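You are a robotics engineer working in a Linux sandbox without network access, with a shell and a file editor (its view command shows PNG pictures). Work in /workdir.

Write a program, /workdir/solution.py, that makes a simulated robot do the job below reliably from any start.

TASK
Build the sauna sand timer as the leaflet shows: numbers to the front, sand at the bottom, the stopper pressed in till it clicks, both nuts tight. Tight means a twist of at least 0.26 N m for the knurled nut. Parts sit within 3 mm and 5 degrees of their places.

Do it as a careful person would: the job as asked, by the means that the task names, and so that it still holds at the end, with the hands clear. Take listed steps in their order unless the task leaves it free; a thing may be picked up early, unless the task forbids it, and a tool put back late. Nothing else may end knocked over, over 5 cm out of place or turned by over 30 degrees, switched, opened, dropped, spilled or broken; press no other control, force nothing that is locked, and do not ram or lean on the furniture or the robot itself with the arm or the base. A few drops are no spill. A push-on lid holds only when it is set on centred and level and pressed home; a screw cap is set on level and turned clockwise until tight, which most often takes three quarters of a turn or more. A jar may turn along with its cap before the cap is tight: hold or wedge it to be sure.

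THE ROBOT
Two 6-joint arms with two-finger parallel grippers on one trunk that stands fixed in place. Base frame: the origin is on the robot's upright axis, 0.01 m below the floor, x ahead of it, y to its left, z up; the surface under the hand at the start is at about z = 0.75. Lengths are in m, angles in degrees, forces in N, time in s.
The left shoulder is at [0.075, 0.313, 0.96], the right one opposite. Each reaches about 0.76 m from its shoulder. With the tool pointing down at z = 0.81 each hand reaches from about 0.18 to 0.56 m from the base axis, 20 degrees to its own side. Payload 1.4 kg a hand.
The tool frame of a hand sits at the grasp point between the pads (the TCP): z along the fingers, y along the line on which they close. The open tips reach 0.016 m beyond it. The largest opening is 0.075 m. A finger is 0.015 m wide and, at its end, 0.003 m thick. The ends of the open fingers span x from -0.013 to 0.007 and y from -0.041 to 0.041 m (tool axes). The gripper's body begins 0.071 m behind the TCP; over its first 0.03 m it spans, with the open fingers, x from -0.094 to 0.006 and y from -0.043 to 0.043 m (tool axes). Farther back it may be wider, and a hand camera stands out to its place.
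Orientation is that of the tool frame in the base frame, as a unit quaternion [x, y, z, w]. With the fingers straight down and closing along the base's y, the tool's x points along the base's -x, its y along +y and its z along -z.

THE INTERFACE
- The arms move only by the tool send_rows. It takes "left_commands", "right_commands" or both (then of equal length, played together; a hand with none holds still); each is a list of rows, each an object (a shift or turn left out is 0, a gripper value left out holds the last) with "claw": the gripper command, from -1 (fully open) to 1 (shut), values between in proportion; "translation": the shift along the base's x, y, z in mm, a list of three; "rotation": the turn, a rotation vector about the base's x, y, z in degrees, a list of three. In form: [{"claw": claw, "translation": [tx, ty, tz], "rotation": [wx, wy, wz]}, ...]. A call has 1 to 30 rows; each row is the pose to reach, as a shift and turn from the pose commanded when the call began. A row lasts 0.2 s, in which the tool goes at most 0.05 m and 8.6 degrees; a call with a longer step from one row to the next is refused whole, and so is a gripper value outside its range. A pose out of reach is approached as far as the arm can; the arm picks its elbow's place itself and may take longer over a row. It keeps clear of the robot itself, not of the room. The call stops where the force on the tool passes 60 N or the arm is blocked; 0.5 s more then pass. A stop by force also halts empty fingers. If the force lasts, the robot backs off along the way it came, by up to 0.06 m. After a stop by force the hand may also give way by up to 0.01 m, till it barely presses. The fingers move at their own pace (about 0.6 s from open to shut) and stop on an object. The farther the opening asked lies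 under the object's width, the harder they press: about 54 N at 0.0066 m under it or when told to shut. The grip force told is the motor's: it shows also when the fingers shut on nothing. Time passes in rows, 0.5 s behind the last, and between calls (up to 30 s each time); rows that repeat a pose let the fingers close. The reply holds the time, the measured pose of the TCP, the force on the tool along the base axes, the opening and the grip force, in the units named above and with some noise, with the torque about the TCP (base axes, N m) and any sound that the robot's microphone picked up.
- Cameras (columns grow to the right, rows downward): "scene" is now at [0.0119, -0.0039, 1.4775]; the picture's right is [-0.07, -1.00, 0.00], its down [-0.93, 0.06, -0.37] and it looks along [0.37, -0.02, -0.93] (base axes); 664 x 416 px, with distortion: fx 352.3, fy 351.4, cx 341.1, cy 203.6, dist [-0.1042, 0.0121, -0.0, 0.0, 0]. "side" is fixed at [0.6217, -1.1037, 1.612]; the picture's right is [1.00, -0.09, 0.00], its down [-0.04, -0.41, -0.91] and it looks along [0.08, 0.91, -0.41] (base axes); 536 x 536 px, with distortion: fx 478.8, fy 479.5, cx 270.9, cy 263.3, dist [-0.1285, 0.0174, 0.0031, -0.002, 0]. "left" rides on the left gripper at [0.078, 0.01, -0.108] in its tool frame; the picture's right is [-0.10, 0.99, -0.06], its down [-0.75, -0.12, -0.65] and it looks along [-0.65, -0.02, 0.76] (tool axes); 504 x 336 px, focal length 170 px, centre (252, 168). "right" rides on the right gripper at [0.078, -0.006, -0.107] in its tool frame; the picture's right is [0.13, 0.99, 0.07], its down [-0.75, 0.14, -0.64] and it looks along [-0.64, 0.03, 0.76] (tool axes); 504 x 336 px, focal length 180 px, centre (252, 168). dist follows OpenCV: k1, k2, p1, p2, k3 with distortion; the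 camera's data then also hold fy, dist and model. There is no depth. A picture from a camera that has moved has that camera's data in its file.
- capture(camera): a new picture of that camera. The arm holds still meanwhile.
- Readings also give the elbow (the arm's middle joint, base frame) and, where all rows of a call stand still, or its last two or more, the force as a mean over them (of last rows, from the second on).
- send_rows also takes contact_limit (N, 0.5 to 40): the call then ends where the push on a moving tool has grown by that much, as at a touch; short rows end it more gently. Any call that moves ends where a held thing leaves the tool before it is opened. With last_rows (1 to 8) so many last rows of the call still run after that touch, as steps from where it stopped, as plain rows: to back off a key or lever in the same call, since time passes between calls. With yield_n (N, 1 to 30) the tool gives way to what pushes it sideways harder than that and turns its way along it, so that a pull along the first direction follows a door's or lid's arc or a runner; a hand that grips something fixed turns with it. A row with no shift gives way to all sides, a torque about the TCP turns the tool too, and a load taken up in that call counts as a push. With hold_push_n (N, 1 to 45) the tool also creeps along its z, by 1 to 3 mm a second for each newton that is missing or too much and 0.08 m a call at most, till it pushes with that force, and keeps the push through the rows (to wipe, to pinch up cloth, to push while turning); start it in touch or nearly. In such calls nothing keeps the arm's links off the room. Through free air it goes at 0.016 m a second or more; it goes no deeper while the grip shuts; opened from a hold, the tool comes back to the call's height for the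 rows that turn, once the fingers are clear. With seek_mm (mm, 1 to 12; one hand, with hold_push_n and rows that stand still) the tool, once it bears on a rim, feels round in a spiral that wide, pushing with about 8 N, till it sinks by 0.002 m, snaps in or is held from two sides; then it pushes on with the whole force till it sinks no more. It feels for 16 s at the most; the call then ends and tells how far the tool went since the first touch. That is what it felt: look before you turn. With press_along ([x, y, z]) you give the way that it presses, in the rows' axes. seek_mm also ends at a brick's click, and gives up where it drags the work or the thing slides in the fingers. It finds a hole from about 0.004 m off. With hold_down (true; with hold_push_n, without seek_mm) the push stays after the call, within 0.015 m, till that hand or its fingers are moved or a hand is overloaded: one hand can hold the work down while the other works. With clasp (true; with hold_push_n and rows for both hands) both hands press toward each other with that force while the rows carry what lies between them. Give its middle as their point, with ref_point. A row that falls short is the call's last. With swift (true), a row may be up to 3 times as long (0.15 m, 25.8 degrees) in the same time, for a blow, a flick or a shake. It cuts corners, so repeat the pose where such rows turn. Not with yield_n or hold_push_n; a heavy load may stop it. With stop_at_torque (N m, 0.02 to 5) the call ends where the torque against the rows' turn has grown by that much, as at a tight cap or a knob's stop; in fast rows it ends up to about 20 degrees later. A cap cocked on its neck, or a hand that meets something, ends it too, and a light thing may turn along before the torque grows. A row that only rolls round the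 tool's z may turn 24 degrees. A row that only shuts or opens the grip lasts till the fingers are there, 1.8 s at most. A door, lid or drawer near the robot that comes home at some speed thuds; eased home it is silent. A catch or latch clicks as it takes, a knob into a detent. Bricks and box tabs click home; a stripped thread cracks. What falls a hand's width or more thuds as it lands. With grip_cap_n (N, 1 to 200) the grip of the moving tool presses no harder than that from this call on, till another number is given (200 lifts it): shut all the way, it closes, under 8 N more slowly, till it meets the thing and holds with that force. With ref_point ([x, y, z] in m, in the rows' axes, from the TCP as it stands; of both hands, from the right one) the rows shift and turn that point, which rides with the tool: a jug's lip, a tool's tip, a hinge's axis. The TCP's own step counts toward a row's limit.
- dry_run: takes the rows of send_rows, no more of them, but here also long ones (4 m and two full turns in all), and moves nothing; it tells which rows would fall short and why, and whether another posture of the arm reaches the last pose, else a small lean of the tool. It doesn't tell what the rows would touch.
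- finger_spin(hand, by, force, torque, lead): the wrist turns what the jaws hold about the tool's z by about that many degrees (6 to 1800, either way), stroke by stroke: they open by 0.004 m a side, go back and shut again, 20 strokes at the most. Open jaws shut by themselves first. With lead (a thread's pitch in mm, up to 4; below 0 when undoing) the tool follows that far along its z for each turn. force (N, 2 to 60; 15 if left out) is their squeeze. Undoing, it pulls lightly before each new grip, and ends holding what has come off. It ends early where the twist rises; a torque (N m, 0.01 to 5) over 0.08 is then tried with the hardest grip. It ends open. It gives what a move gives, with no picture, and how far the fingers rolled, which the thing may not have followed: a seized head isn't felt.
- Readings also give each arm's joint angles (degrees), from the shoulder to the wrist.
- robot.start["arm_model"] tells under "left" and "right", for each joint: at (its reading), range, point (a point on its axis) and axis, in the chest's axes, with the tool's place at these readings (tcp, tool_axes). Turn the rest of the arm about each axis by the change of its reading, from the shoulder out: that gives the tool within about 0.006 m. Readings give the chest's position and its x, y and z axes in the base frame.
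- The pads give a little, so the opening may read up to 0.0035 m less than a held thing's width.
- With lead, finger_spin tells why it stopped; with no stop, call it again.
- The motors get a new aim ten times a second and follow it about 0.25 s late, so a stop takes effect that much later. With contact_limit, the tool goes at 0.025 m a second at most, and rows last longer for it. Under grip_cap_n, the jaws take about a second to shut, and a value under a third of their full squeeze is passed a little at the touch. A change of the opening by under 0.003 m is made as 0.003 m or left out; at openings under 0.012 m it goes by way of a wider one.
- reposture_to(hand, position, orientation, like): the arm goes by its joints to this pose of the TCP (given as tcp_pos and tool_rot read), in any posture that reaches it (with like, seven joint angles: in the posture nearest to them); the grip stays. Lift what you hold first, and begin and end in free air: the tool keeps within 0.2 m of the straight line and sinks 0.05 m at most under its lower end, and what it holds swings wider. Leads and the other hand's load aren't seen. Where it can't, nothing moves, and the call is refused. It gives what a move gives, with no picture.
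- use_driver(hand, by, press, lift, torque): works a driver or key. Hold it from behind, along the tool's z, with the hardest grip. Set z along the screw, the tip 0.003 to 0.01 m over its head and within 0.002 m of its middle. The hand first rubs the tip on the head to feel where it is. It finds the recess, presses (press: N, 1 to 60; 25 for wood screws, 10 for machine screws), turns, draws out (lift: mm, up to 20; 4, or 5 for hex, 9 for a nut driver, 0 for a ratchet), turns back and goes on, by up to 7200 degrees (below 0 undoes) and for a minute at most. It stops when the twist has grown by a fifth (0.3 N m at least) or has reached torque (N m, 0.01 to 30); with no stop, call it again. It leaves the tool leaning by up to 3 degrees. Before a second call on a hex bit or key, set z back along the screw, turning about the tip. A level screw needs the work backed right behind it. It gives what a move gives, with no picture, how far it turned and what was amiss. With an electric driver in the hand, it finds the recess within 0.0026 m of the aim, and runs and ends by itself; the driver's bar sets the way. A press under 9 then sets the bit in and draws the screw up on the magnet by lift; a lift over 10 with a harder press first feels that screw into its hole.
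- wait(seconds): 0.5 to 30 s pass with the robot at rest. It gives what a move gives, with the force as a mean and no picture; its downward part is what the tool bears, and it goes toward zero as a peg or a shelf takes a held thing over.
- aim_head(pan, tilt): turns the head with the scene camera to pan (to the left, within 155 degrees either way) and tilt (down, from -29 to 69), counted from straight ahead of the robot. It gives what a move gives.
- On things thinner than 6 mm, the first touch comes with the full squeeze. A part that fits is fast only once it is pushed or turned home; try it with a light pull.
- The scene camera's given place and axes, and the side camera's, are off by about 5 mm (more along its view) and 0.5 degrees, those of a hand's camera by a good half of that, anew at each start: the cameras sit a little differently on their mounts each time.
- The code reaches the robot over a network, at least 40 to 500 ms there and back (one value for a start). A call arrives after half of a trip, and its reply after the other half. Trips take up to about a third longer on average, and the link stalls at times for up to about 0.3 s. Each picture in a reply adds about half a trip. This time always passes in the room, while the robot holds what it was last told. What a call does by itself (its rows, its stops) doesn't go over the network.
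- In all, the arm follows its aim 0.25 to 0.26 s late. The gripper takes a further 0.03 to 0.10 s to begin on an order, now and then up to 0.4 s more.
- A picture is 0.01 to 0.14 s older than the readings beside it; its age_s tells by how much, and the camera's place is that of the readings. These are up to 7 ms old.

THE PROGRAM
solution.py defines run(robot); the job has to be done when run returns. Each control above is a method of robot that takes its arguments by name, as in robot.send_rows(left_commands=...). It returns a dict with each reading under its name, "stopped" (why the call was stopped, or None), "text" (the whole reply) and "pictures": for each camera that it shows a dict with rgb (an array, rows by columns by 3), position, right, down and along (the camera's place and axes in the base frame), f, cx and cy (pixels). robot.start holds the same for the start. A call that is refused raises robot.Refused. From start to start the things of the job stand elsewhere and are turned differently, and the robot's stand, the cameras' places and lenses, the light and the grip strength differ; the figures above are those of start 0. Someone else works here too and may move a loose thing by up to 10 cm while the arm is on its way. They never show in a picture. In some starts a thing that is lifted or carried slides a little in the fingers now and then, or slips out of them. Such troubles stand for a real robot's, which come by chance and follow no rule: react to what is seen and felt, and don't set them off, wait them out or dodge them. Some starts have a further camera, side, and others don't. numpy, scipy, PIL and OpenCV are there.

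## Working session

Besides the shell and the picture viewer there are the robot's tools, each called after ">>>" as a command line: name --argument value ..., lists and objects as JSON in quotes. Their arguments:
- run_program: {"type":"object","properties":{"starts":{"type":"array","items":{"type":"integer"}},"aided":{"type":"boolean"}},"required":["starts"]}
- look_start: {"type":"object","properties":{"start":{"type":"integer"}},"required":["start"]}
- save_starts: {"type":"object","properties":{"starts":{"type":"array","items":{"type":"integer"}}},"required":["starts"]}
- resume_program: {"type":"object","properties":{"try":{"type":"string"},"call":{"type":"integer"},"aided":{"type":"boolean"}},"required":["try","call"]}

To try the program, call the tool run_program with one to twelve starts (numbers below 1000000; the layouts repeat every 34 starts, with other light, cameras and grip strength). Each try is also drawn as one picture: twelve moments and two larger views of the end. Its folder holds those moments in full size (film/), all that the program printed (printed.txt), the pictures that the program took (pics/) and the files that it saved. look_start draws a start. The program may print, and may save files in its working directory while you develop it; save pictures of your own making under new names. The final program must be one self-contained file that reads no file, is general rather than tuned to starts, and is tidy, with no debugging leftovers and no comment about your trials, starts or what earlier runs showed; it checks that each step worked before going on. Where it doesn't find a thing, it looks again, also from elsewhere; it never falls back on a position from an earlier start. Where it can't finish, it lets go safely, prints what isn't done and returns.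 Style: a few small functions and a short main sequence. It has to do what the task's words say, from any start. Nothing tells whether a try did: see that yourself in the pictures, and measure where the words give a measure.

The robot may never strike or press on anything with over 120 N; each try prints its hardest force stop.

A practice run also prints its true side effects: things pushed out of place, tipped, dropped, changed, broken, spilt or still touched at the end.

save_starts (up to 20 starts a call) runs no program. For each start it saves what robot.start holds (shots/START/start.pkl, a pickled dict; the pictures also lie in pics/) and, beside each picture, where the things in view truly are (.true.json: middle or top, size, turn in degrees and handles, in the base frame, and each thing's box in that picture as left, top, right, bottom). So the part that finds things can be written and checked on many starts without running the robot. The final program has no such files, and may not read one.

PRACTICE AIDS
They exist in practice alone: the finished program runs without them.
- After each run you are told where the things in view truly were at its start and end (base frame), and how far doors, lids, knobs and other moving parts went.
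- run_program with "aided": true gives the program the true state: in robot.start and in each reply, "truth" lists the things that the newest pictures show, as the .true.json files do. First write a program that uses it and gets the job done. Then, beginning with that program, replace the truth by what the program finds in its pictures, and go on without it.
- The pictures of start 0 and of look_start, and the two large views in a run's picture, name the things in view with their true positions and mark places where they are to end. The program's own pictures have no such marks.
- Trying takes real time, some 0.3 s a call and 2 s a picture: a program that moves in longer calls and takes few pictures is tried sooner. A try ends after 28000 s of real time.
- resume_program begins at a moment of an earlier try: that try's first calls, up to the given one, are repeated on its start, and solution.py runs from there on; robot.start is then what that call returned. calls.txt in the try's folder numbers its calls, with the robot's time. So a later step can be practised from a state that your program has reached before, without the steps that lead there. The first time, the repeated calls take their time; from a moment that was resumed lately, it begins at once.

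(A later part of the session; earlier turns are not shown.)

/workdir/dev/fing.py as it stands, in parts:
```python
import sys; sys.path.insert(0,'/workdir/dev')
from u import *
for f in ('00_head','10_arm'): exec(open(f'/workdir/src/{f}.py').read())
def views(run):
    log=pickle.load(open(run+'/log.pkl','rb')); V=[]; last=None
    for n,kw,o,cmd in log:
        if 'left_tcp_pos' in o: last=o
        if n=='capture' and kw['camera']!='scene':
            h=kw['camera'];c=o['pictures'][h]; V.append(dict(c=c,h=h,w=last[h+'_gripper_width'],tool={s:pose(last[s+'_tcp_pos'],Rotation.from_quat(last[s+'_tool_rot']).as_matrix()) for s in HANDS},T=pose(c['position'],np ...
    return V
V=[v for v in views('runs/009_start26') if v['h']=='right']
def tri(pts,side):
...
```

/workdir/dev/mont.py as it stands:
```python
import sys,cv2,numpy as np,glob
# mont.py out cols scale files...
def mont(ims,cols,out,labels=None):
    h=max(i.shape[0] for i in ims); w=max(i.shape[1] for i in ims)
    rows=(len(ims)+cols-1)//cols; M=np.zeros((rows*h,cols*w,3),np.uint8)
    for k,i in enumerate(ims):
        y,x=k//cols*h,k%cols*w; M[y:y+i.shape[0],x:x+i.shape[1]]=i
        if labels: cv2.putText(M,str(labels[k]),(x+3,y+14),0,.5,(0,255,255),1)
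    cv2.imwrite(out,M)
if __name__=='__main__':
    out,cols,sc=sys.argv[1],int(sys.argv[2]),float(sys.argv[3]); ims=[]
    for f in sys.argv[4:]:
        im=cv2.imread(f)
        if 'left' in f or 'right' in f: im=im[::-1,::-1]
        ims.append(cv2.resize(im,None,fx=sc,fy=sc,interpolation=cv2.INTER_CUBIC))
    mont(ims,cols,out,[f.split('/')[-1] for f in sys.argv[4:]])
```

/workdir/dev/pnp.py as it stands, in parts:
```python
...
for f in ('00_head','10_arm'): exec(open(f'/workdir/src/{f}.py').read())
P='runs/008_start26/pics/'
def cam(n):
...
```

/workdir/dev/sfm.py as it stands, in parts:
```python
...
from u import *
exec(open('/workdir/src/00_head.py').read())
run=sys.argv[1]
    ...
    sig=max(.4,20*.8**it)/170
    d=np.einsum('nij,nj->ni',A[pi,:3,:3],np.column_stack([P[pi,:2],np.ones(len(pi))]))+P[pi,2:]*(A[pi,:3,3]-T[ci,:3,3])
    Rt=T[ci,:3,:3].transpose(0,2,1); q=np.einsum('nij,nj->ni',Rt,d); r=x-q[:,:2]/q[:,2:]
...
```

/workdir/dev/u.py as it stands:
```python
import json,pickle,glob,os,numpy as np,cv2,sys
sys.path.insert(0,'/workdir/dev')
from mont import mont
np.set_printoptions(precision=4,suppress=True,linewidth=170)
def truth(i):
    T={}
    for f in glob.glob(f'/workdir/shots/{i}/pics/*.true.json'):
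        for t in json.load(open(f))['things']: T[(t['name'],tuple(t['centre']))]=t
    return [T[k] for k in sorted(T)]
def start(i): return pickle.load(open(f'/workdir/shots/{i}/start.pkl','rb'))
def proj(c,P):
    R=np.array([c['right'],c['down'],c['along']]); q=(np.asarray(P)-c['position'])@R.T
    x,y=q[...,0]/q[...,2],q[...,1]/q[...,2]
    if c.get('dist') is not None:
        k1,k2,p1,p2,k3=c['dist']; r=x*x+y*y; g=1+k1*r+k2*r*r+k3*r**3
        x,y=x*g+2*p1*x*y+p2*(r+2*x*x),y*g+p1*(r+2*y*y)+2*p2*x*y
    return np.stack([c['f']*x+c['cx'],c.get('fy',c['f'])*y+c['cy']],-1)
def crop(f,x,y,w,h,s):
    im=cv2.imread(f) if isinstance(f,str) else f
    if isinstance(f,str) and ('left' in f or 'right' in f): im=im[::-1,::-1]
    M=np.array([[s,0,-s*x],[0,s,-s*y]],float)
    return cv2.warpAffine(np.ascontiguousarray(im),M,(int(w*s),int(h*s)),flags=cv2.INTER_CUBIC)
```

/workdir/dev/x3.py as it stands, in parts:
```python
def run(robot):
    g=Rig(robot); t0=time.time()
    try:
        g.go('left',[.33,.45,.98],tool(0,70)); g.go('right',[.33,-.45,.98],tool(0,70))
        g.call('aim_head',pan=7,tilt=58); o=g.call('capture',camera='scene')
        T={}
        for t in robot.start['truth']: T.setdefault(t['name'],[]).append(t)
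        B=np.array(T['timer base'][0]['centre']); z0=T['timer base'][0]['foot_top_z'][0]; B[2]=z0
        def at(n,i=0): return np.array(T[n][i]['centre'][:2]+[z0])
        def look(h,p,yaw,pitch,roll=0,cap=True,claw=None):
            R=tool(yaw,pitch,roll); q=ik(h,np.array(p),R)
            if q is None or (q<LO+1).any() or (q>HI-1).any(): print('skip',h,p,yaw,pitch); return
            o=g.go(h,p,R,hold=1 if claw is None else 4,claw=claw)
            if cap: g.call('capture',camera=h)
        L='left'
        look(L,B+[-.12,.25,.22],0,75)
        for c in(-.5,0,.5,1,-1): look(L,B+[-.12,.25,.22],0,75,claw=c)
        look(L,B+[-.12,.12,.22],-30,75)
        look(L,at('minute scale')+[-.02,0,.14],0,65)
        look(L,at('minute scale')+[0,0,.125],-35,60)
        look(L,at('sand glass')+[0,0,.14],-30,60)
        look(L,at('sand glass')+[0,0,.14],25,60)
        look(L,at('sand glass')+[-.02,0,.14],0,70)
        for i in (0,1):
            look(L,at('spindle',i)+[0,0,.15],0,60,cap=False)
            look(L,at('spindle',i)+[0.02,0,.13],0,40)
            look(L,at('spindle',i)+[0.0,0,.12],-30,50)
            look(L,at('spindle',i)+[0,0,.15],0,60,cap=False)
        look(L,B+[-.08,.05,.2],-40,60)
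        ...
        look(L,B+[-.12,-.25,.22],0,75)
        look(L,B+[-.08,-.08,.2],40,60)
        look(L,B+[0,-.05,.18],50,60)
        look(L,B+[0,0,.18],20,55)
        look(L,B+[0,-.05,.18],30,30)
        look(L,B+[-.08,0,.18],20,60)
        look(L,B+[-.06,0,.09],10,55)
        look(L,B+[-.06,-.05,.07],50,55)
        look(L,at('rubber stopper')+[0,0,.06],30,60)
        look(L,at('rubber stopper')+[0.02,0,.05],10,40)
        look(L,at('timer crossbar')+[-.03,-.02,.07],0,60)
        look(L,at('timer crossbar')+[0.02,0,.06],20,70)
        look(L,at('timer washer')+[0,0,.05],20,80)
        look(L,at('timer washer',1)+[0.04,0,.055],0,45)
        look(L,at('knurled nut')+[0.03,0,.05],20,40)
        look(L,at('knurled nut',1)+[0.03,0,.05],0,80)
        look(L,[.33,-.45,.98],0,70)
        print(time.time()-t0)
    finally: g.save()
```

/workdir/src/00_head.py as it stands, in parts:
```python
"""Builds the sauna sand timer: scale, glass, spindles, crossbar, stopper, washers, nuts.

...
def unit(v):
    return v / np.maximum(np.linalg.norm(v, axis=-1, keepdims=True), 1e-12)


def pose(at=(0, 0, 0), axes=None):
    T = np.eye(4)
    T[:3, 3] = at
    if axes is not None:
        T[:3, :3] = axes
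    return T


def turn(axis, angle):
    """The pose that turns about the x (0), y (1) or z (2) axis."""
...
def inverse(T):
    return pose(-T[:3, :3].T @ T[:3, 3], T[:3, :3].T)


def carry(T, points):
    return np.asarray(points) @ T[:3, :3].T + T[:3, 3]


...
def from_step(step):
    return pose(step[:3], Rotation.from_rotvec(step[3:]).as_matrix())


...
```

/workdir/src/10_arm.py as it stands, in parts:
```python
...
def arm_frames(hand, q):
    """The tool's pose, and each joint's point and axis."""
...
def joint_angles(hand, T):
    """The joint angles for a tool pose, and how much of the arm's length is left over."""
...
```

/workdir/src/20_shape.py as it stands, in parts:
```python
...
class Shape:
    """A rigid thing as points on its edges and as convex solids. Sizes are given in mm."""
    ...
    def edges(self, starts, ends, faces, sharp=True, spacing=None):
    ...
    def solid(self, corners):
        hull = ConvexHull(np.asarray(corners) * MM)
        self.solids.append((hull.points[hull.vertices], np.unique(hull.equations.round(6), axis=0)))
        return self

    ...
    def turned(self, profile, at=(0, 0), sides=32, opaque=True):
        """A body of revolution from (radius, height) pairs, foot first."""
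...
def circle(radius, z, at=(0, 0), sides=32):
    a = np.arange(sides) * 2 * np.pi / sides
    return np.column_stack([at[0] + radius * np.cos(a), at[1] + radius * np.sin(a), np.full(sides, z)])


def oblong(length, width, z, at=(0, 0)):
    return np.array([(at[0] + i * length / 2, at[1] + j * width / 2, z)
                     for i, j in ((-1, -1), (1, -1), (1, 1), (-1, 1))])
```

View /workdir/pics/a.png

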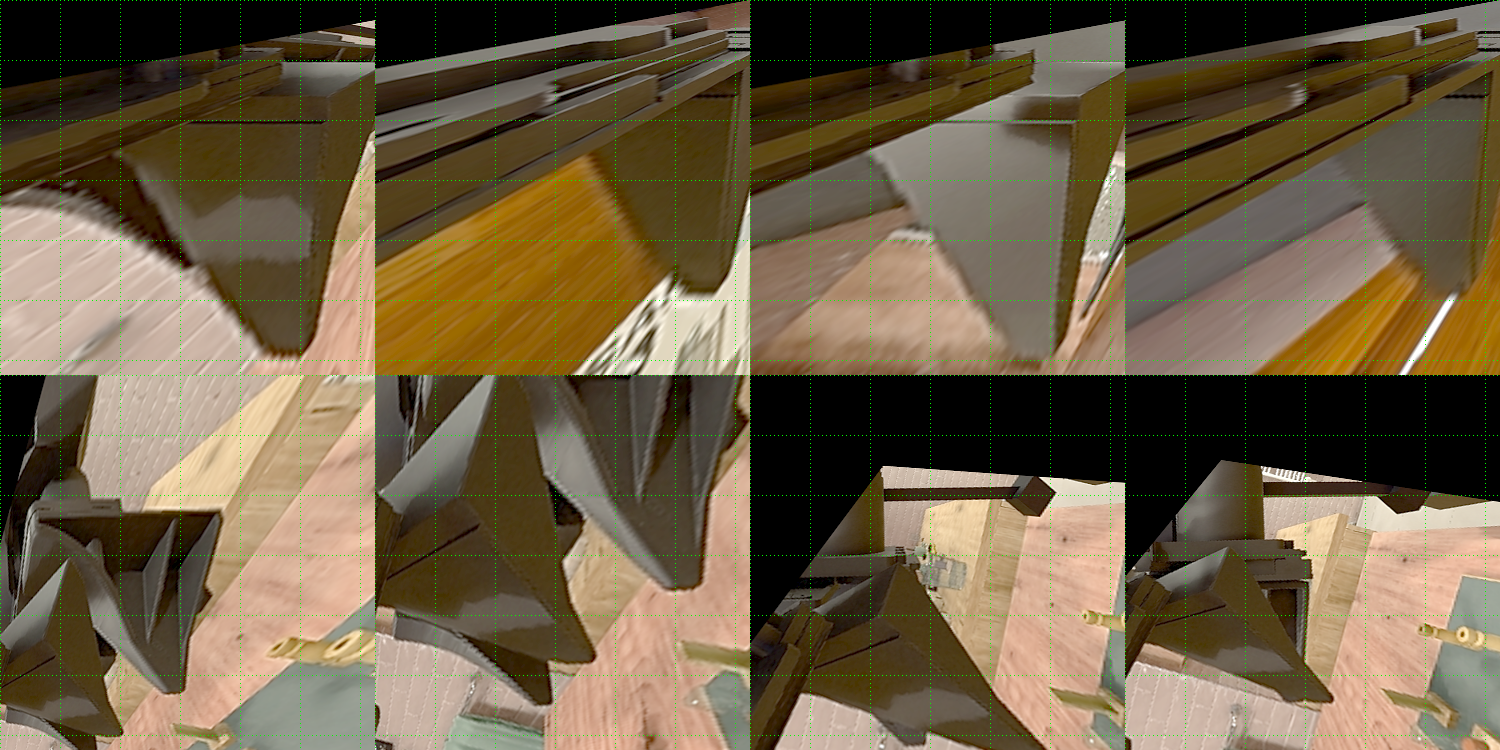

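```bash
cd /workdir; cat > src/40_picture.py <<'E'
# ---------------------------------------------------------------- pictures

def sample(image, uv):
    """The image's values at any array of pixel positions."""
    flat = uv.reshape(-1, 2).astype(np.float32)
    grid = np.resize(flat, (len(flat) // 1024 + 1, 1024, 2))
    values = cv2.remap(image, grid, None, cv2.INTER_LINEAR, borderMode=cv2.BORDER_REPLICATE)
    return values.reshape(-1, *image.shape[2:])[:len(flat)].reshape(uv.shape[:-1] + image.shape[2:])


class Picture:
    """One picture with its lens, and its edges."""

    def __init__(self, camera, shot):
        self.camera = camera
        self.rgb = shot["rgb"].astype(np.float32)
        self.size = np.array(self.rgb.shape[1::-1])
        axes = Rotation.from_matrix(np.column_stack([shot["right"], shot["down"], shot["along"]]))
        self.told_pose = pose(shot["position"], axes.as_matrix())
        self.focal = np.array([shot["f"], shot.get("fy", shot["f"])])
        self.centre = np.array([shot["cx"], shot["cy"]]) - 0.5
        self.distortion = shot.get("dist")
        self.smooth = cv2.GaussianBlur(self.rgb, (0, 0), 0.6)
        self.grain = self.edge_directions()

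    def edge_directions(self):
        """Per pixel, the doubled angle of the edge as a vector that is 1 long at a clear edge."""
        light = cv2.GaussianBlur(self.rgb.mean(2), (0, 0), 2)[..., None] + 40
        gx, gy = (cv2.Scharr(self.smooth, -1, *d) / 32 / light for d in ((1, 0), (0, 1)))
        xx, yy, xy = (gx * gx).sum(2), (gy * gy).sum(2), (gx * gy).sum(2)
        grain = np.dstack([xx - yy, 2 * xy]) / (xx + yy + 0.05 ** 2)[..., None]
        grain[[0, -1]] = grain[:, [0, -1]] = 0
        return grain

    def project(self, points):
        """Pixels of points that are given in the camera's frame."""
        flat = points[..., :2] / np.maximum(points[..., 2:], 1e-3)
        if self.distortion is not None:
            k1, k2, p1, p2, k3 = self.distortion
            x, y = flat[..., :1], flat[..., 1:]
            r = x * x + y * y
            flat = (flat * (1 + k1 * r + k2 * r ** 2 + k3 * r ** 3 + 2 * p1 * y + 2 * p2 * x)
                    + r * [p2, p1])
        return flat * self.focal + self.centre

    def rays(self, uv):
        flat = (np.asarray(uv, float).reshape(-1, 2) - self.centre) / self.focal
        if self.distortion is not None:
            flat = cv2.undistortPoints(flat[:, None], np.eye(3), np.array(self.distortion, float))[:, 0]
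        return np.column_stack([flat, np.ones(len(flat))])

    def shows(self, uv, margin=3):
        return ((uv > margin) & (uv < self.size - 1 - margin)).all(-1)

    def match(self, uv, normals, grain=None):
        """How well the picture's edges at these pixels run across the normals, from -1 to 1."""
        found = sample(self.grain if grain is None else grain, uv)
        x, y = normals[..., 0], normals[..., 1]
        return found[..., 0] * (x * x - y * y) + found[..., 1] * 2 * x * y

    def edges_across(self, uv, normals, reach, count=4):
        """The clearest edges along each normal: their offsets in pixels, and their strengths."""
        steps = np.arange(-reach - 1, reach + 1.1, 0.5)
        lines = uv[:, None] + steps[:, None] * normals[:, None]
        along = (normals[:, ::-1] * [1, -1])[:, None]
        colours = sum(sample(self.smooth, lines + shift * along) for shift in (-0.8, 0, 0.8)) / 3
        slope = np.linalg.norm(colours[:, 2:] - colours[:, :-2], axis=2)
        before, peak, after = slope[:, :-2], slope[:, 1:-1], slope[:, 2:]
        offsets = steps[2:-2] + 0.25 * (after - before) / np.maximum(2 * peak - before - after, 1e-6)
        contrast = peak / (colours[:, 2:-2].mean(2) + 40)
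        strengths = (np.clip(self.match(lines[:, 2:-2], normals[:, None]), 0, 1) ** 2
                     * contrast / (contrast + 0.1) * ((peak > before) & (peak >= after)))
        best = np.argsort(-strengths, axis=1)[:, :count]
        return (np.clip(np.take_along_axis(offsets, best, 1), -2 * reach, 2 * reach),
                np.take_along_axis(strengths, best, 1))


E
cat > dev/fing2.py <<'E'
import sys; sys.path.insert(0,'/workdir/dev')
from u import *
for f in ('00_head','10_arm','20_shape','40_picture'): exec(open(f'/workdir/src/{f}.py').read())
exec(open('dev/fing.py').read().split('V=[v for')[0].split("read())\n")[1])
D=[]
for i in range(36):
    d=start(i)
    for h in HANDS:
        p=Picture(h,d['pictures'][h]); D.append(dict(p=p,key=(i,h),w=d[h+'_gripper_width'],M=inverse(pose(d[h+'_tcp_pos'],Rotation.from_quat(d[h+'_tool_rot']).as_matrix()))@p.told_pose))
for run,i in(('runs/008_start26',26),('runs/008_start29',29),('runs/009_start26',26)):
    for v in views(run):
        if v['w']<.07: p=Picture(v['h'],v['c']); D.append(dict(p=p,key=(i,v['h']),w=v['w'],M=inverse(v['tool'][v['h']])@p.told_pose))
# polylines of the +y finger
G=np.array([[6,2,8],[6,6,-10],[6,12.5,-30],[6,19,-50],[6,24,-70], [-6,0,8],[-15,0,-8],[-28,0,-26],[-44,0,-44],[6,0,8],[6,0,-58.],[6,0,-71]])
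SEG=[(0,1),(1,2),(2,3),(3,4),(5,6),(6,7),(7,8),(9,10),(0,5)]
def pts(G,w):
    P=[];Tn=[];Wt=[]
    for s in(1,-1):
        for a,b in SEG+([(4,11)] if s==-1 else []):
            if w<.03 and max(a,b)>4 and b!=11: continue
            n=3 if (a,b)==(0,5) else 10
            for t in (np.arange(n)+.5)/n:
                P.append((G[a]*(1-t)+G[b]*t)*[1,s,1]/1000+[0,s*w/2,0]); Tn.append(unit((G[b]-G[a])*[1,s,1])); m=np.zeros((len(G),3)); m[a]+=(1-t)*np.array([1,s,1]); m[b]+=t*np.array([1,s,1]); Wt.append(m)
    return np.array(P),np.array(Tn),np.array(Wt)
E={}
def geo(d,e):
    P,Tn,Wt=pts(G,d['w']); C=inverse(d['M']@from_step(e)); q=carry(C,P); uv=d['p'].project(q); t=unit(d['p'].project(carry(C,P+Tn*1e-4))-uv); return q,uv,t[:,::-1]*[1,-1],C,Wt
rng=np.random.default_rng(0)
for d in D:
    if d['key'] in E: continue
    q,uv,n,C,_=geo(d,np.zeros(6)); best=np.zeros(3); gr=cv2.GaussianBlur(d['p'].grain,(0,0),1.5); dark=(d['p'].smooth.max(2)<70).astype(np.float32)
    for sg in(.0035,.001,.0004):
        H=best+rng.normal(size=(3000 if sg>.002 else 300,3))*sg; sc=d['p'].match(d['p'].project(q[None]-H[:,None]),n,gr).mean(1); best=H[sc.argmax()]
    E[d['key']]=np.r_[best,0,0,0]
keys=list(E); G0=G.copy(); ng=G.size
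sg=np.full(G.shape,3.); sg[5:,1]=.2; sg[[1,2,3,6,7,8,10],2]=.01; sg[:5,0]=1
for it in range(14):
    N=ng+6*len(keys); H=np.zeros((N,N)); g=np.zeros(N); sig=max(.5,3*.8**it); R=[]
    for d in D:
        q,uv,n,C,Wt=geo(d,E[d['key']]); off,st=d['p'].edges_across(uv,n,6); w=st*np.exp(-off**2/2/sig**2); r=(w*off).sum(1)/(w.sum(1)+1e-9); w=w.sum(1)/(w.sum(1)+.1)
        a=np.column_stack([n*d['p'].focal,-(n*d['p'].focal*q[:,:2]).sum(1)/q[:,2]])/q[:,2:]
        J=np.hstack([((a@C[:3,:3])[:,None]*Wt).reshape(len(q),-1)/1000,-a,-np.cross(q,a)]); k=ng+6*keys.index(d['key']); ix=np.r_[:ng,k:k+6]
        H[np.ix_(ix,ix)]+=J.T@(J*w[:,None]); g[ix]+=J.T@(w*r)
        if d['w']>.07: R.append((w,r))
    pw=np.r_[1/sg.ravel()**2,np.tile([1/.003**2]*3+[1/.005**2]*3,len(keys))]; x=np.r_[(G-G0).ravel(),np.concatenate([E[k] for k in keys])]
    dx=np.linalg.solve(H+np.diag(pw),g-pw*x); G+=dx[:ng].reshape(G.shape)
    for j,k in enumerate(keys): E[k]=E[k]+dx[ng+6*j:ng+6*j+6]
np.set_printoptions(precision=2); print(G.T); e=np.array([E[k] for k in keys])*np.array([1e3]*3+[1/DEG]*3); print(e.mean(0),e.std(0),abs(e).max(0))
R=np.array(R); print(R[:,0].mean(1)); print(np.sqrt((R[:,0]*R[:,1]**2).sum()/R[:,0].sum()))
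print('post sd',np.sqrt(np.diag(np.linalg.inv(H+np.diag(pw))))[ng:ng+6]*np.array([1e3]*3+[1/DEG]*3))
ims=[]
def avg(P):
    return (255*(np.median([sample(d['p'].rgb,d['p'].project(carry(inverse(d['M']@from_step(E[d['key']])),P))) for d in D[:72]],0)/255)**.55).astype(np.uint8)[...,::-1].copy()
y,z=np.meshgrid(np.arange(-80,80,1/5),np.arange(-100,30,1/5)); ims.append(avg(np.stack([y*0+6,y,z],-1)/1000))
x,z=np.meshgrid(np.arange(-100,20,1/5),np.arange(-100,30,1/5)); ims.append(avg(np.stack([x,x*0+37.5,z],-1)/1000))
for im in ims: im[::50,::4]=im[::4,::50]=(0,255,0)
cv2.imwrite('pics/a.png',np.hstack(ims))
E
time python3 dev/fing2.py
```

```text
[[  7.3    5.89   6.93   7.08  12.68  -5.76 -24.66 -40.1  -49.99   4.85   9.36  13.89]
 [  0.49   6.43  13.41  21.73  18.26  -0.51  -0.1    0.98   0.26  -0.03   1.28   0.  ]
 [ 18.14 -10.   -30.   -50.   -65.65  14.29  -8.   -26.   -44.     7.79 -58.   -66.55]]
[ 0.46 -0.07  1.92 -0.01  0.06  0.03] [1.97 1.95 2.83 0.2  0.18 0.23] [4.07 5.29 6.94 0.57 0.4  0.72]
[0.72 0.71 0.75 0.75 0.72 0.72 0.78 0.55 0.76 0.73 0.75 0.77 0.72 0.74 0.74 0.49 0.73 0.75 0.77 0.74 0.74 0.71 0.77 0.52 0.75 0.76 0.68 0.73 0.75 0.44 0.77 0.72 0.79
 0.65 0.78 0.74 0.7  0.7  0.75 0.73 0.72 0.72 0.71 0.5  0.79 0.7  0.79 0.69 0.72 0.69 0.74 0.72 0.67 0.68 0.79 0.71 0.78 0.69 0.77 0.55 0.74 0.73 0.78 0.7  0.79 0.7
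 0.78 0.73 0.63 0.74 0.77 0.72]
0.320012092116591
post sd [0.56 0.42 0.34 0.19 0.21 0.16]
real	0m19.262s
user	0m15.283s
sys	0m2.522s
```

View /workdir/pics/a.png

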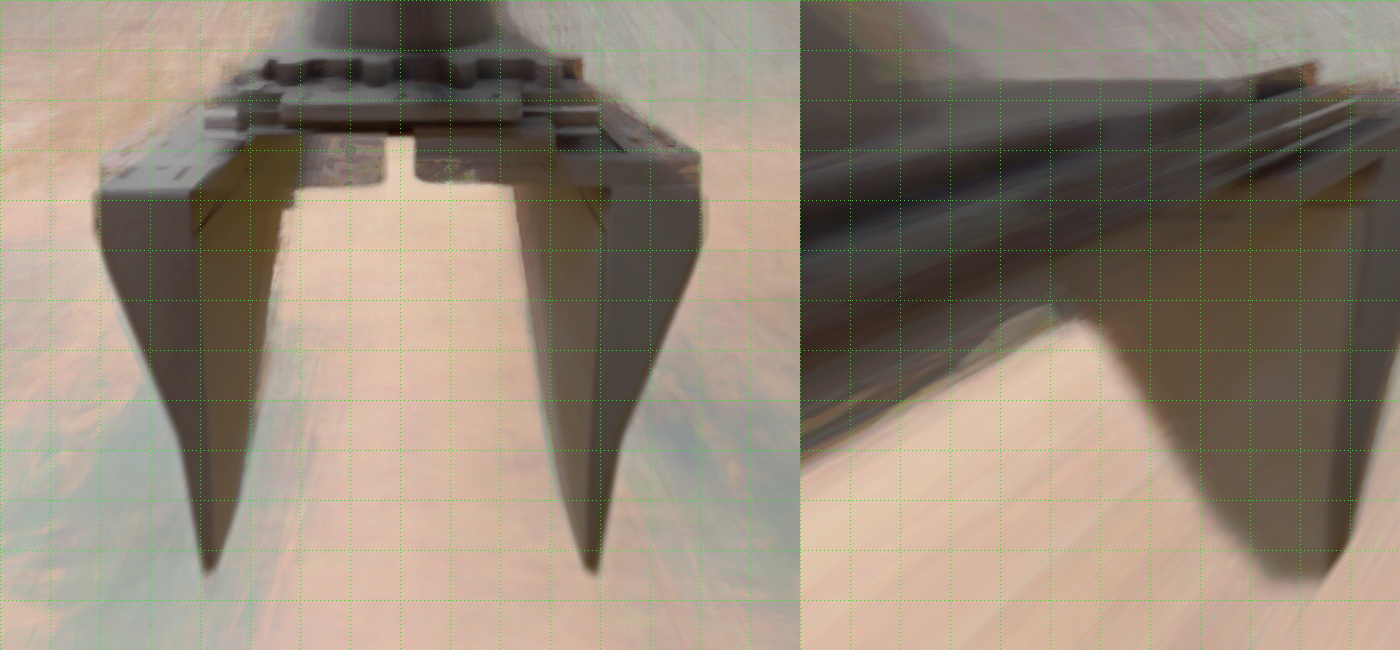

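```bash
cd /workdir; python3 - <<'E'
s=open('dev/fing2.py').read()
a=s.index('G=np.array([[6,2,8]'); b=s.index('E={}')
s=s[:a]+'''G=np.array([[6,2,13],[6,7,-12],[6,14,-29],[6,22.7,-48],[6,23.5,-54],[6,23.5,-60], [-6,0,16],[-19,0,0],[-32,0,-21],[-42,0,-34],[6,0,14.5],[6,1.6,14.5]])
SEG=[(0,1,10),(1,2,10),(2,3,12),(4,5,5),(6,7,6),(7,8,8),(8,9,6),(10,11,3)]
def pts(G,w):
    P=[];Tn=[];Wt=[]
    for s in(1,-1):
        for a,b,n in SEG:
            if w<.03 and 5<a<10: continue
            for t in (np.arange(n)+.5)/n:
                P.append((G[a]*(1-t)+G[b]*t)*[1,s,1]/1000+[0,s*w/2,0]); Tn.append(unit((G[b]-G[a])*[1,s,1])); m=np.zeros((len(G),3)); m[a]+=(1-t)*np.array([1,s,1]); m[b]+=t*np.array([1,s,1]); Wt.append(m)
    return np.array(P),np.array(Tn),np.array(Wt)
'''+s[b:]
s=s.replace("sg=np.full(G.shape,3.); sg[5:,1]=.2; sg[[1,2,3,6,7,8,10],2]=.01; sg[:5,0]=1","sg=np.full(G.shape,3.); sg[6:,1]=.01; sg[:10,2]=.01; sg[:6,0]=1; sg[10:,0]=.3")
open('dev/fing2.py','w').write(s)
E
python3 dev/fing2.py
```

```text
[[  6.25   5.92   6.66   6.56   9.12  11.38  -5.85 -19.8  -32.8  -41.12   6.06   6.06]
 [  1.68   6.33  12.52  20.64  20.03  18.76  -0.    -0.     0.     0.    -0.     1.6 ]
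 [ 13.   -12.   -29.   -48.   -54.   -60.    16.     0.   -21.   -34.    14.19  12.56]]
[ 0.54  0.86  1.4  -0.01  0.03  0.01] [1.91 1.74 2.81 0.12 0.16 0.12] [3.82 5.2  6.54 0.32 0.36 0.25]
[0.85 0.82 0.86 0.81 0.8  0.83 0.85 0.79 0.85 0.84 0.83 0.85 0.76 0.84 0.83 0.78 0.82 0.82 0.85 0.84 0.83 0.81 0.83 0.79 0.84 0.84 0.8  0.84 0.83 0.78 0.86 0.84 0.84
 0.74 0.84 0.83 0.8  0.8  0.83 0.84 0.81 0.82 0.77 0.78 0.84 0.8  0.86 0.77 0.79 0.78 0.81 0.83 0.75 0.76 0.85 0.81 0.82 0.79 0.84 0.78 0.82 0.83 0.81 0.77 0.86 0.81
 0.86 0.84 0.75 0.82 0.84 0.83]
0.2269288300953703
post sd [0.65 0.53 0.6  0.2  0.24 0.18]
```

```bash
cd /workdir; cat > src/50_model.py <<'E'
# ---------------------------------------------------------------- the model of the scene

Outline = namedtuple("Outline", "name index points uv normals outward")


def adjoint(T):
    """Takes a small shift and turn in a frame's own axes to the same motion in the outer frame."""
    A = np.zeros((6, 6))
    A[:3, :3] = A[3:, 3:] = T[:3, :3]
    A[:3, 3:] = np.cross(T[:3, 3], T[:3, :3].T).T
    return A


def blocked(eye, points, planes):
    """Which of the lines of sight from the eye to the points pass through a convex solid."""
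    start = planes[:, :3] @ eye + planes[:, 3] + 0.5 * MM
    change = (points - eye) @ planes[:, :3].T
    crossing = -start / np.where(np.abs(change) < 1e-12, 1e-12, change)
    enter = np.where(change < 0, crossing, 0).max(1)
    leave = np.where(change < 0, 1, crossing).min(1)
    return np.maximum(enter, 0) < np.minimum(leave, 1)


class Model:
    """Where all things are, and how far the readings are off, with their joint covariance.

    Every thing has a pose in the frame of its parent: the board, the base, or a hand.
    """

    def __init__(self):
        self.slots, self.values, self.parents = {}, {}, {}
        self.spread = np.zeros((0, 0))
        self.told, self.joints, self.opening = {}, {}, {}
        self.put("size", np.array([0.96]), [0.04])
        self.put("scene", np.eye(4), doubt(5, 5, 0.5, 0.5) * [1, 1, 1.5, 1, 1, 1])
        for hand in HANDS:
            self.put(hand + " zeros", np.zeros(6), JOINT_ZERO_DOUBT)
            self.put(hand + " sag", JOINT_SAG.copy(), JOINT_SAG_DOUBT)
            self.put(hand + " play", np.zeros(6), JOINT_PLAY)

    @property
    def size(self):
        return self.values["size"][0]

    def put(self, name, value, doubts, parent=None):
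        """Sets an estimate afresh."""
        if name not in self.slots:
            self.slots[name] = slice(len(self.spread), len(self.spread) + len(doubts))
            self.spread = np.pad(self.spread, (0, len(doubts)))
        slot = self.slots[name]
        self.spread[slot] = self.spread[:, slot] = 0
        self.values[name], self.parents[name] = value, parent
        self.loosen(name, doubts)

    def loosen(self, name, doubts):
        slot = self.slots[name]
        self.spread[slot, slot] += np.diag(np.square(doubts))

    def read(self, hand, told, opening):
        """Takes in a hand's readings. The farther its joints went, the less is known of their play."""
        joints = joint_angles(hand, told)[0]
        kept = np.exp(-np.abs(joints - self.joints.get(hand, joints)) / PLAY_MEMORY)
        slot = self.slots[hand + " play"]
        self.values[hand + " play"] = self.values[hand + " play"] * kept
        self.spread[slot] *= kept[:, None]
        self.spread[:, slot] *= kept
        self.loosen(hand + " play", JOINT_PLAY * np.sqrt(1 - kept ** 2))
        self.told[hand], self.joints[hand], self.opening[hand] = told, joints, opening

    def joint_errors(self, hand, joints):
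        return (self.values[hand + " zeros"] + self.values[hand + " play"]
                + sag_pattern(hand, joints) @ self.values[hand + " sag"])

    def frame(self, name):
        """A thing's pose in the robot's frame, and how each estimate would move it."""
        motion = np.zeros((6, len(self.spread)))
        if name is None:
            return np.eye(4), motion
        if name in HANDS:
            joints = self.joints[name]
            T, points, axes = arm_frames(name, joints + self.joint_errors(name, joints))
            screws = np.vstack([np.cross(points, axes).T, axes.T])
            motion[:, self.slots[name + " zeros"]] = motion[:, self.slots[name + " play"]] = screws
            motion[:, self.slots[name + " sag"]] = screws @ sag_pattern(name, joints)
            return T, motion
        if name in FINGERS:
            hand, side = FINGERS[name]
            T, motion = self.frame(hand)
            return T @ pose((0, side * self.opening[hand] / 2, 0)), motion
        T, motion = self.frame(self.parents[name])
        T = T @ self.values[name]
        motion[:, self.slots[name]] = adjoint(T)
        return T, motion

    def where(self, name, seen_from=None):
        return inverse(self.frame(seen_from)[0]) @ self.frame(name)[0]

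    def camera_frame(self, picture):
        if picture.camera in HANDS:
            return self.frame(picture.camera + " lens")
        T = picture.told_pose @ self.values["scene"]
        motion = np.zeros((6, len(self.spread)))
        motion[:, self.slots["scene"]] = adjoint(T)
        return T, motion

    def scale_of(self, name):
        return self.size if name in KIT else 1.0

    def things(self):
        return [name for name in SHAPES if name in self.values or name not in KIT]

    def hidden(self, eye, points, ignore=()):
        """Which points cannot be seen from the eye."""
        hidden = np.zeros(len(points), bool)
        for name in set(self.things()) - set(ignore):
            T, scale = inverse(self.where(name)), self.scale_of(name)
            local_eye, local = carry(T, eye) / scale, carry(T, points) / scale
            for _, planes in SHAPES[name].solids:
                hidden |= blocked(local_eye, local, planes)
        return hidden

    def outline(self, picture, name, T, spacing=2.0):
        """The edges that a thing shows when it stands at T in the camera's frame."""
        shape, scale = SHAPES[name], self.scale_of(name)
        points = shape.points * scale
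        facing = np.einsum("nij,nj->ni", shape.faces, inverse(T)[:3, 3] - points) > 0
        rim = facing[:, 0] != facing[:, 1]
        index = np.flatnonzero(rim | shape.sharp & facing[:, 0])
        seen = carry(T, points[index])
        uv = picture.project(seen)
        runs = (picture.project(carry(T, points[index] + shape.runs[index] * scale / 100)) - uv) * 100
        lengths = np.linalg.norm(runs, axis=1) * (picture.shows(uv) & (seen[:, 2] > 0.02))
        spacing = max(spacing, lengths.sum() / 500)
        chosen = np.diff(np.cumsum(lengths) // spacing, prepend=0) > 0
        index, uv, normals = index[chosen], uv[chosen], unit(runs[chosen])[:, ::-1] * [1, -1]
        beyond = picture.project(carry(T, points[index] + shape.faces[index].sum(1) * 0.1 * MM)) - uv
        outward = np.sign((beyond * normals).sum(1)) * rim[index]
        return Outline(name, index, shape.points[index], uv, normals, outward)

    def outlines(self, picture, names):
        """The visible edges of these things as they are thought to stand."""
        camera = self.camera_frame(picture)[0]
        poses = [self.where(name) for name in names]
        found = [self.outline(picture, name, inverse(camera) @ T) for name, T in zip(names, poses)]
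        points = [carry(T, o.points * self.scale_of(o.name)) for o, T in zip(found, poses)]
        hidden = self.hidden(camera[:3, 3], np.vstack(points))
        hidden = np.split(hidden, np.cumsum([len(p) for p in points])[:-1])
        return [Outline(o.name, *(part[~h] for part in o[1:])) for o, h in zip(found, hidden)]

    def pixels(self, picture, outline, directions):
        """Where an outline's points show now, and how each estimate moves them along the directions."""
        (camera, camera_motion), (T, motion) = self.camera_frame(picture), self.frame(outline.name)
        points = carry(T, outline.points * self.scale_of(outline.name))
        seen = carry(inverse(camera), points)
        uv = picture.project(seen)
        slopes = np.column_stack([((picture.project(seen + axis * 1e-6) - uv) * directions).sum(1) * 1e6
                                  for axis in camera[:3, :3]])
        rows = np.hstack([slopes, np.cross(points, slopes)]) @ (motion - camera_motion)
        if outline.name in KIT:
            rows[:, self.slots["size"]] = (slopes @ T[:3, :3] * outline.points).sum(1, keepdims=True)
        return uv, rows

    def shift(self, values, step):
        """Sets the estimates to these values, changed by the step."""
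        self.values = {name: value + step[self.slots[name]] if value.ndim == 1
                       else value @ from_step(step[self.slots[name]]) for name, value in values.items()}

    def evidence(self, picture, outline, edges, blur):
        """The normal equations that pull an outline onto the picture's edges near it."""
        offsets, strengths = edges
        uv, rows = self.pixels(picture, outline, outline.normals)
        misses = offsets - ((uv - outline.uv) * outline.normals).sum(1, keepdims=True)
        pulls = strengths * np.exp(-0.5 * (misses / blur) ** 2)
        miss = (pulls * misses).sum(1) / (pulls.sum(1) + 1e-9)
        weights = pulls.sum(1) / (pulls.sum(1) + 0.15) / max(blur / 2, EDGE_NOISE) ** 2
        # Blur and light shift and swell a whole outline a little, which says nothing of its place.
        loose = np.column_stack([outline.normals * 0.15, outline.outward * 0.3])
        both = np.column_stack([rows, miss])
        cross = (loose.T * weights) @ both
        sums = (both.T * weights) @ both - cross.T @ np.linalg.solve(
            np.eye(3) + (loose.T * weights) @ loose, cross)
        return sums[:-1, :-1], sums[:-1, -1]

    def fit(self, picture, names, blurs=(2.0, 1.4, 1.0, 0.8, 0.7), step=None, finder=None):
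        """Brings the estimates in line with the edges that these things show in the picture."""
        before, count = dict(self.values), len(self.spread)
        step = np.zeros(count) if step is None else step
        self.shift(before, step)
        outlines = [o for o in self.outlines(picture, names) if len(o.uv) > 5]
        if not outlines:
            return
        edges = [(finder or picture.edges_across)(o.uv, o.normals, 2.5 * blurs[0] + 1) for o in outlines]
        for blur in np.repeat(blurs, 2):
            parts = [self.evidence(picture, o, e, blur) for o, e in zip(outlines, edges)]
            stiffness, pull = sum(p[0] for p in parts), sum(p[1] for p in parts)
            spread = np.linalg.solve(np.eye(count) + self.spread @ stiffness, self.spread)
            step = spread @ (pull + stiffness @ step)
            self.shift(before, step)
        self.spread = (spread + spread.T) / 2


E
cat > dev/geom.py <<'E'
# parametric geometry for calibration
def doubt(xy,z,tilt,yaw): return np.array([xy*MM,xy*MM,z*MM,tilt*DEG,tilt*DEG,yaw*DEG])
PAR=dict(mat_l=714,mat_w=314,jig_y=33,cl_h=8,ce_x=81,ce_t=10,ce_l=50,ce_y=33,cs_x=56,cs_l=40,cs_t=10,cs_y=37,
 gh=44,gh_h=14,gh_x=-190,gh_y=90,sh_l=70,sh_w=26,sh_h=14,sh_x=-300,sh_y=90,
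 base_h=20,rod_x=57,rod_y=-4,rod_r=4,seat_r=13.7,slot_l=52,slot_w=6.4,slot_y=20.5,tip_r=2.5,tip_h=2.4,
 bar_hole=5,bar_r=14,bar_ring=19,bar_x=57,w_hole=4.8,sp_hole=5,sand_r=11.5,sand_h=38,
 st_r=14,st_h=9,st_top=15,st_sh=20,nut_sh=13,nut_r2=11,nut_h2=16.3,nut_top=6,
 sp_a=13,sp_r1=8,sp_b=17,sp_r2=10,sp_c=20,sp_r3=8,sp_d=26,sp_r4=9.8,sp_r5=10.3,gl_a=44,gl_r=8,gl_n=3)
def finger(side):
    s=Shape(); m=np.array([1,side,1]); up=[(1,0,0),(1,0,0)]
    for line in ([(7.3,0,14),(7.3,1.7,12.6),(7.1,6.3,-12.2),(7.9,12.5,-29.2),(7.8,20.6,-48.2)],[(10.3,20,-54.2),(12.6,18.8,-60.2)],[(-4.6,0,15.8),(-18.6,0,-0.2),(-31.6,0,-21.2),(-39.9,0,-34.2)]):
        l=np.array(line)*m; s.edges(l[:-1],l[1:],up)
    s.solid(np.array([(7.3,0,14),(7.3,2,13),(-4.6,0,15.8),(-4.6,2,15.8),(-18.6,0,0),(7.3,0,-13),(7.3,6.5,-13),(-27,0,-13),(-27,6.5,-13)])*m)
    s.solid(np.array([(7.3,0,-11),(7.3,6,-11),(-25,0,-11),(-25,6,-11),(8,21,-50),(11,0,-71),(11,20,-71),(-75,0,-71),(-75,24,-71)])*m)
    return s
def shapes(p):
    g=type('G',(),p); S={}
    b=Shape(3).outline(oblong(g.mat_l,g.mat_w,0))
    for s in(1,-1):
        b.box(g.ce_t,g.ce_l,0,g.cl_h,(s*g.ce_x,g.ce_y))
        for t in(1,-1): b.box(g.cs_l,g.cs_t,0,g.cl_h,(s*g.cs_x,g.jig_y+t*g.cs_y))
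    S['board']=b.box(g.gh,g.gh,0,g.gh_h,(g.gh_x,g.gh_y)).box(g.sh_l,g.sh_w,0,g.sh_h,(g.sh_x,g.sh_y))
    b=Shape(1.5).box(150,62,0,g.base_h).outline(circle(g.seat_r,g.base_h,(0,g.rod_y))).outline(oblong(g.slot_l,g.slot_w,g.base_h,(0,g.slot_y)))
    for s in(1,-1): b.turned([(g.rod_r,g.base_h),(g.rod_r,146.4-g.tip_h),(g.tip_r,146.4)],(s*g.rod_x,g.rod_y),24)
    S['base']=b
    S['scale']=Shape(1.5).box(50,5,0,106)
    S['glass']=Shape(1.5).turned([(g.sand_r,1.5),(g.sand_r,g.sand_h)]).turned([(13,0),(13,g.gl_a),(g.gl_r,52),(g.gl_n,58),(g.gl_r,64),(13,116-g.gl_a),(13,116)],opaque=False)
    half=[(10.5,0),(10.5,g.sp_a),(g.sp_r1,g.sp_b),(g.sp_r2,g.sp_c),(g.sp_r3,g.sp_d),(g.sp_r4,40)]
    S['spindle 1']=S['spindle 2']=Shape(1.5).turned(half+[(g.sp_r5,50)]+[(r,100-z) for r,z in half[::-1]]).outline(circle(g.sp_hole,100))
    b=Shape(1.5).box(150,44,0,14).outline(circle(g.bar_r,14)).outline(circle(g.bar_ring,14))
    for s in(1,-1): b.outline(circle(g.bar_hole,14,(s*g.bar_x,0)))
    S['crossbar']=b
    S['stopper']=Shape(1.5).turned([(g.st_r,0),(g.st_r,g.st_h),(17,g.st_h),(17,g.st_sh),(g.st_top,23)])
    S['washer 1']=S['washer 2']=Shape(1.2).turned([(11.15,0),(11.15,4.3)]).outline(circle(g.w_hole,4.3))
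    S['nut 1']=S['nut 2']=Shape(1.2).turned([(13,0),(13,g.nut_sh),(g.nut_r2,g.nut_h2),(g.nut_top,18)])
    return S
KIT=shapes(PAR)
FINGERS={f'{h} finger {s:+d}':(h,s) for h in HANDS for s in(1,-1)}
PALM=Shape().solid(np.vstack([oblong(102,96,z,(-44,0)) for z in(-71,-101)])).solid(np.vstack([circle(32,z,(-44,0),8) for z in(-100,-200)]))
SHAPES={**KIT,**{n:finger(s) for n,(h,s) in FINGERS.items()},'left':PALM,'right':PALM}
JOINT_ZERO_DOUBT=np.full(6,1.5*DEG); JOINT_SAG=np.zeros(1); JOINT_SAG_DOUBT=np.zeros(1); JOINT_PLAY=np.full(6,.7*DEG); PLAY_MEMORY=.01*DEG; EDGE_NOISE=.6
def sag_pattern(h,q): return np.zeros((6,1))
E
cat > dev/cal.py <<'E'
import sys; sys.path.insert(0,'/workdir/dev')
from u import *
for f in ('src/00_head','src/10_arm','src/20_shape','dev/geom','src/40_picture','src/50_model'): exec(open(f'/workdir/{f}.py').read())
NM={'minute scale':'scale','sand glass':'glass','timer crossbar':'crossbar','rubber stopper':'stopper','timer base':'base','sand timer kit board':'board','spindle':'spindle #','timer washer':'washer #','knurled nut':'nut #'}
def tpose(o,h): return pose(o[h+'_tcp_pos'],Rotation.from_quat(o[h+'_tool_rot']).as_matrix())
def draw(m,p,names,s=3,box=None):
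    im=cv2.resize((255*(p.rgb[...,::-1]/255)**.7).astype(np.uint8),None,fx=s,fy=s,interpolation=cv2.INTER_CUBIC)
    O=m.outlines(p,names)
    for o in O:
        for u in o.uv: cv2.circle(im,tuple((((u+.5)*s-.5)*16).astype(int)),10,(255,0,255),-1,cv2.LINE_AA,4)
    if box is not None:
        c=(O[names.index(box[0])].uv.max(0)+O[names.index(box[0])].uv.min(0))/2*s; im=cv2.getRectSubPix(im,(box[1],box[1]),tuple(np.round(c)+.5))
    return im if p.camera=='scene' else im[::-1,::-1].copy()
def mat_finder(p):
    c=cv2.GaussianBlur(p.rgb,(0,0),1); cool=((c[...,1]+c[...,2])/2-c[...,0])/(c.mean(2)+10)
    n,lab,st,_=cv2.connectedComponentsWithStats(cv2.morphologyEx((cool>-.03).astype(np.uint8),cv2.MORPH_OPEN,np.ones((3,3)))); 
    st[0,4]=0; sc=[(cool[lab==i].clip(0,.1)).sum() if st[i,4]>300 else 0 for i in range(n)]; mask=np.zeros(cool.shape,np.uint8)
    cv2.fillConvexPoly(mask,cv2.convexHull(cv2.findNonZero((lab==np.argmax(sc)).astype(np.uint8))),255)
    return Picture(p.camera,dict(rgb=np.dstack([mask]*3),right=[1,0,0],down=[0,1,0],along=[0,0,1],position=[0,0,0],f=1,cx=0,cy=0)).edges_across
def search(m,p,names,n=3000):
    O=[o for o in m.outlines(p,names) if len(o.uv)>5]; rng=np.random.default_rng(0)
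    if not O: return None
    J=np.concatenate([np.stack([m.pixels(p,o,np.array([d]))[1] for d in((1,0),(0,1))],1) for o in O]); uv=np.vstack([o.uv for o in O]); nr=np.vstack([o.normals for o in O])
    ix=rng.permutation(len(uv))[:250]; J,uv,nr=J[ix],uv[ix],nr[ix]
    w,V=np.linalg.eigh(m.spread); L=V*np.sqrt(w.clip(0)); U,S,Vt=np.linalg.svd(J.reshape(-1,len(w))@L,full_matrices=False); B=(U*S)[:,:6]; best=np.zeros((1,6))
    for sg,bl in((1,2.5),(.4,1.5),(.15,1),(.06,.7)):
        H=best[rng.integers(len(best),size=n)]+rng.normal(size=(n,6))*sg; sc=p.match(uv+(H@B.T).reshape(n,-1,2),nr,cv2.GaussianBlur(p.grain,(0,0),bl)).mean(1)-.002*(H**2).sum(1); best=H[np.argsort(-sc)[:20]]; n=800
    return L@Vt[:6].T@best[0]
def setup(run):
    log=pickle.load(open(run+'/log.pkl','rb')); o=log[0][2]; m=Model(); cnt={}
    for h in HANDS:
        m.read(h,tpose(o,h),o[h+'_gripper_width']); m.put(h+' lens',inverse(tpose(o,h))@Picture(h,o['pictures'][h]).told_pose,doubt(2,3,.3,.3),h)
    TT={}
    for t in o['truth']:
        n=NM.get(t['name'])
        if n: cnt[n]=cnt.get(n,0)+1; TT[n.replace('#',str(cnt[n]))]=pose([*t['centre'][:2],t['foot_top_z'][0]])@turn(2,t['yaw']*DEG)
        if n=='board': m.put('size',np.array([t['size'][0]/.72]),[.0005])
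    TT['board'][2,3]=TT['base'][2,3]; m.put('board',TT['board'],doubt(.3,.3,0,.3))
    for n,T in TT.items():
        if n!='board':
            T=inverse(TT['board'])@T
            if abs(T[2,3])<.0012: T[2,3]=0
            m.put(n,T,doubt(.6,.4 if T[2,3] else 0,1.5 if n=='scale' else 0,.4),'board')
    return m,log
def each(m,log):
    for i,(n,kw,o,_) in enumerate(log):
        if 'left_tcp_pos' in o:
            for h in HANDS: m.read(h,tpose(o,h),o[h+'_gripper_width'])
        if n=='capture':
            p=Picture(kw['camera'],o['pictures'][kw['camera']])
            for t in o.get('truth',[]):
                if t['name']=='rubber stopper' and np.linalg.norm(m.where('stopper')[:2,3]-t['centre'][:2])>.01: T=inverse(m.where('board'))@pose(t['centre']); T[2,3]=0; m.put('stopper',T,doubt(.6,0,0,0),'board')
            yield i,p
def score(m,p,names): return {o.name:(len(o.uv),p.match(o.uv,o.normals).mean()) for o in m.outlines(p,names) if len(o.uv)>10}
if __name__=='__main__':
  for run in sys.argv[1:]:
    m,log=setup(run); out=[]; seen=set()
    for i,p in each(m,log):
        h=p.camera; fing=[n for n in FINGERS if n.startswith(h)]
        if h!='scene': m.put(h+' play',np.zeros(6),JOINT_PLAY)
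        if h not in seen:
            if fing: m.fit(p,fing,step=search(m,p,fing))
            m.fit(p,['board'],(16,11,8,6,4,3),finder=mat_finder(p)); seen.add(h)
        names=list(KIT); m.fit(p,names+fing,step=search(m,p,names))
        s=score(m,p,names); tot=sum(a*b for a,b in s.values())/sum(a for a,b in s.values())
        print(i,h[0],f'{tot:.2f}',end=' | ')
        out.append((i,dict(m.values),tot))
    pickle.dump(out,open(run+'/fit.pkl','wb')); print()
    ims=[]
    for (i,p),(j,v,_) in zip(each(m,log),out):
        m.values=v
        if i in(4,18,22,38,48,84): ims.append(cv2.resize(draw(m,p,list(SHAPES),1.5),(756,504)))
    mont(ims,2,'pics/a.png')
E
time python3 dev/cal.py runs/008_start29 runs/008_start26
```

```text
4 s 0.71 | 6 l 0.72 | 8 l 0.72 | 10 l 0.73 | 12 l 0.72 | 14 l 0.73 | 16 l 0.72 | 18 l 0.66 | 20 l 0.70 | 22 l 0.66 | 24 l 0.66 | 26 l 0.60 | 28 l 0.72 | 31 l 0.67 | 33 l 0.61 | 37 l 0.69 | 39 l 0.64 | 42 l 0.68 | 44 l 0.66 | 46 l 0.72 | 48 l 0.69 | 50 l 0.73 | 52 l 0.71 | 54 l 0.66 | 56 l 0.70 | 58 l 0.81 | 60 l 0.65 | 62 r 0.69 | 64 r 0.72 | 66 r 0.66 | 68 r 0.66 | 70 r 0.64 | 72 r 0.70 | 74 r 0.65 | 76 r 0.64 | 78 r 0.69 | 80 r 0.68 | 82 r 0.74 | 84 r 0.66 | 86 r 0.67 | 88 r 0.70 | 90 r 0.62 | 92 r 0.70 | 94 r 0.68 | 
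4 s 0.70 | 6 l 0.73 | 8 l 0.74 | 10 l 0.73 | 12 l 0.73 | 14 l 0.73 | 16 l 0.73 | 18 l 0.72 | 20 l 0.69 | 22 l 0.68 | 24 l 0.66 | 26 l 0.66 | 28 l 0.72 | 31 l 0.69 | 33 l 0.65 | 37 l 0.70 | 39 l 0.66 | 42 l 0.70 | 44 l 0.74 | 46 l 0.73 | 48 l 0.77 | 50 l 0.74 | 52 l 0.73 | 54 l 0.67 | 56 l 0.73 | 58 l 0.81 | 60 l 0.70 | 62 r 0.76 | 64 r 0.71 | 66 r 0.70 | 68 r 0.70 | 70 r 0.63 | 72 r 0.76 | 74 r 0.71 | 76 r 0.70 | 78 r 0.75 | 80 r 0.71 | 82 r 0.76 | 84 r 0.78 | 86 r 0.73 | 88 r 0.75 | 90 r 0.69 | 92 r 0.82 | 94 r 0.77 | 
real	0m24.450s
user	0m39.459s
sys	0m0.733s
```

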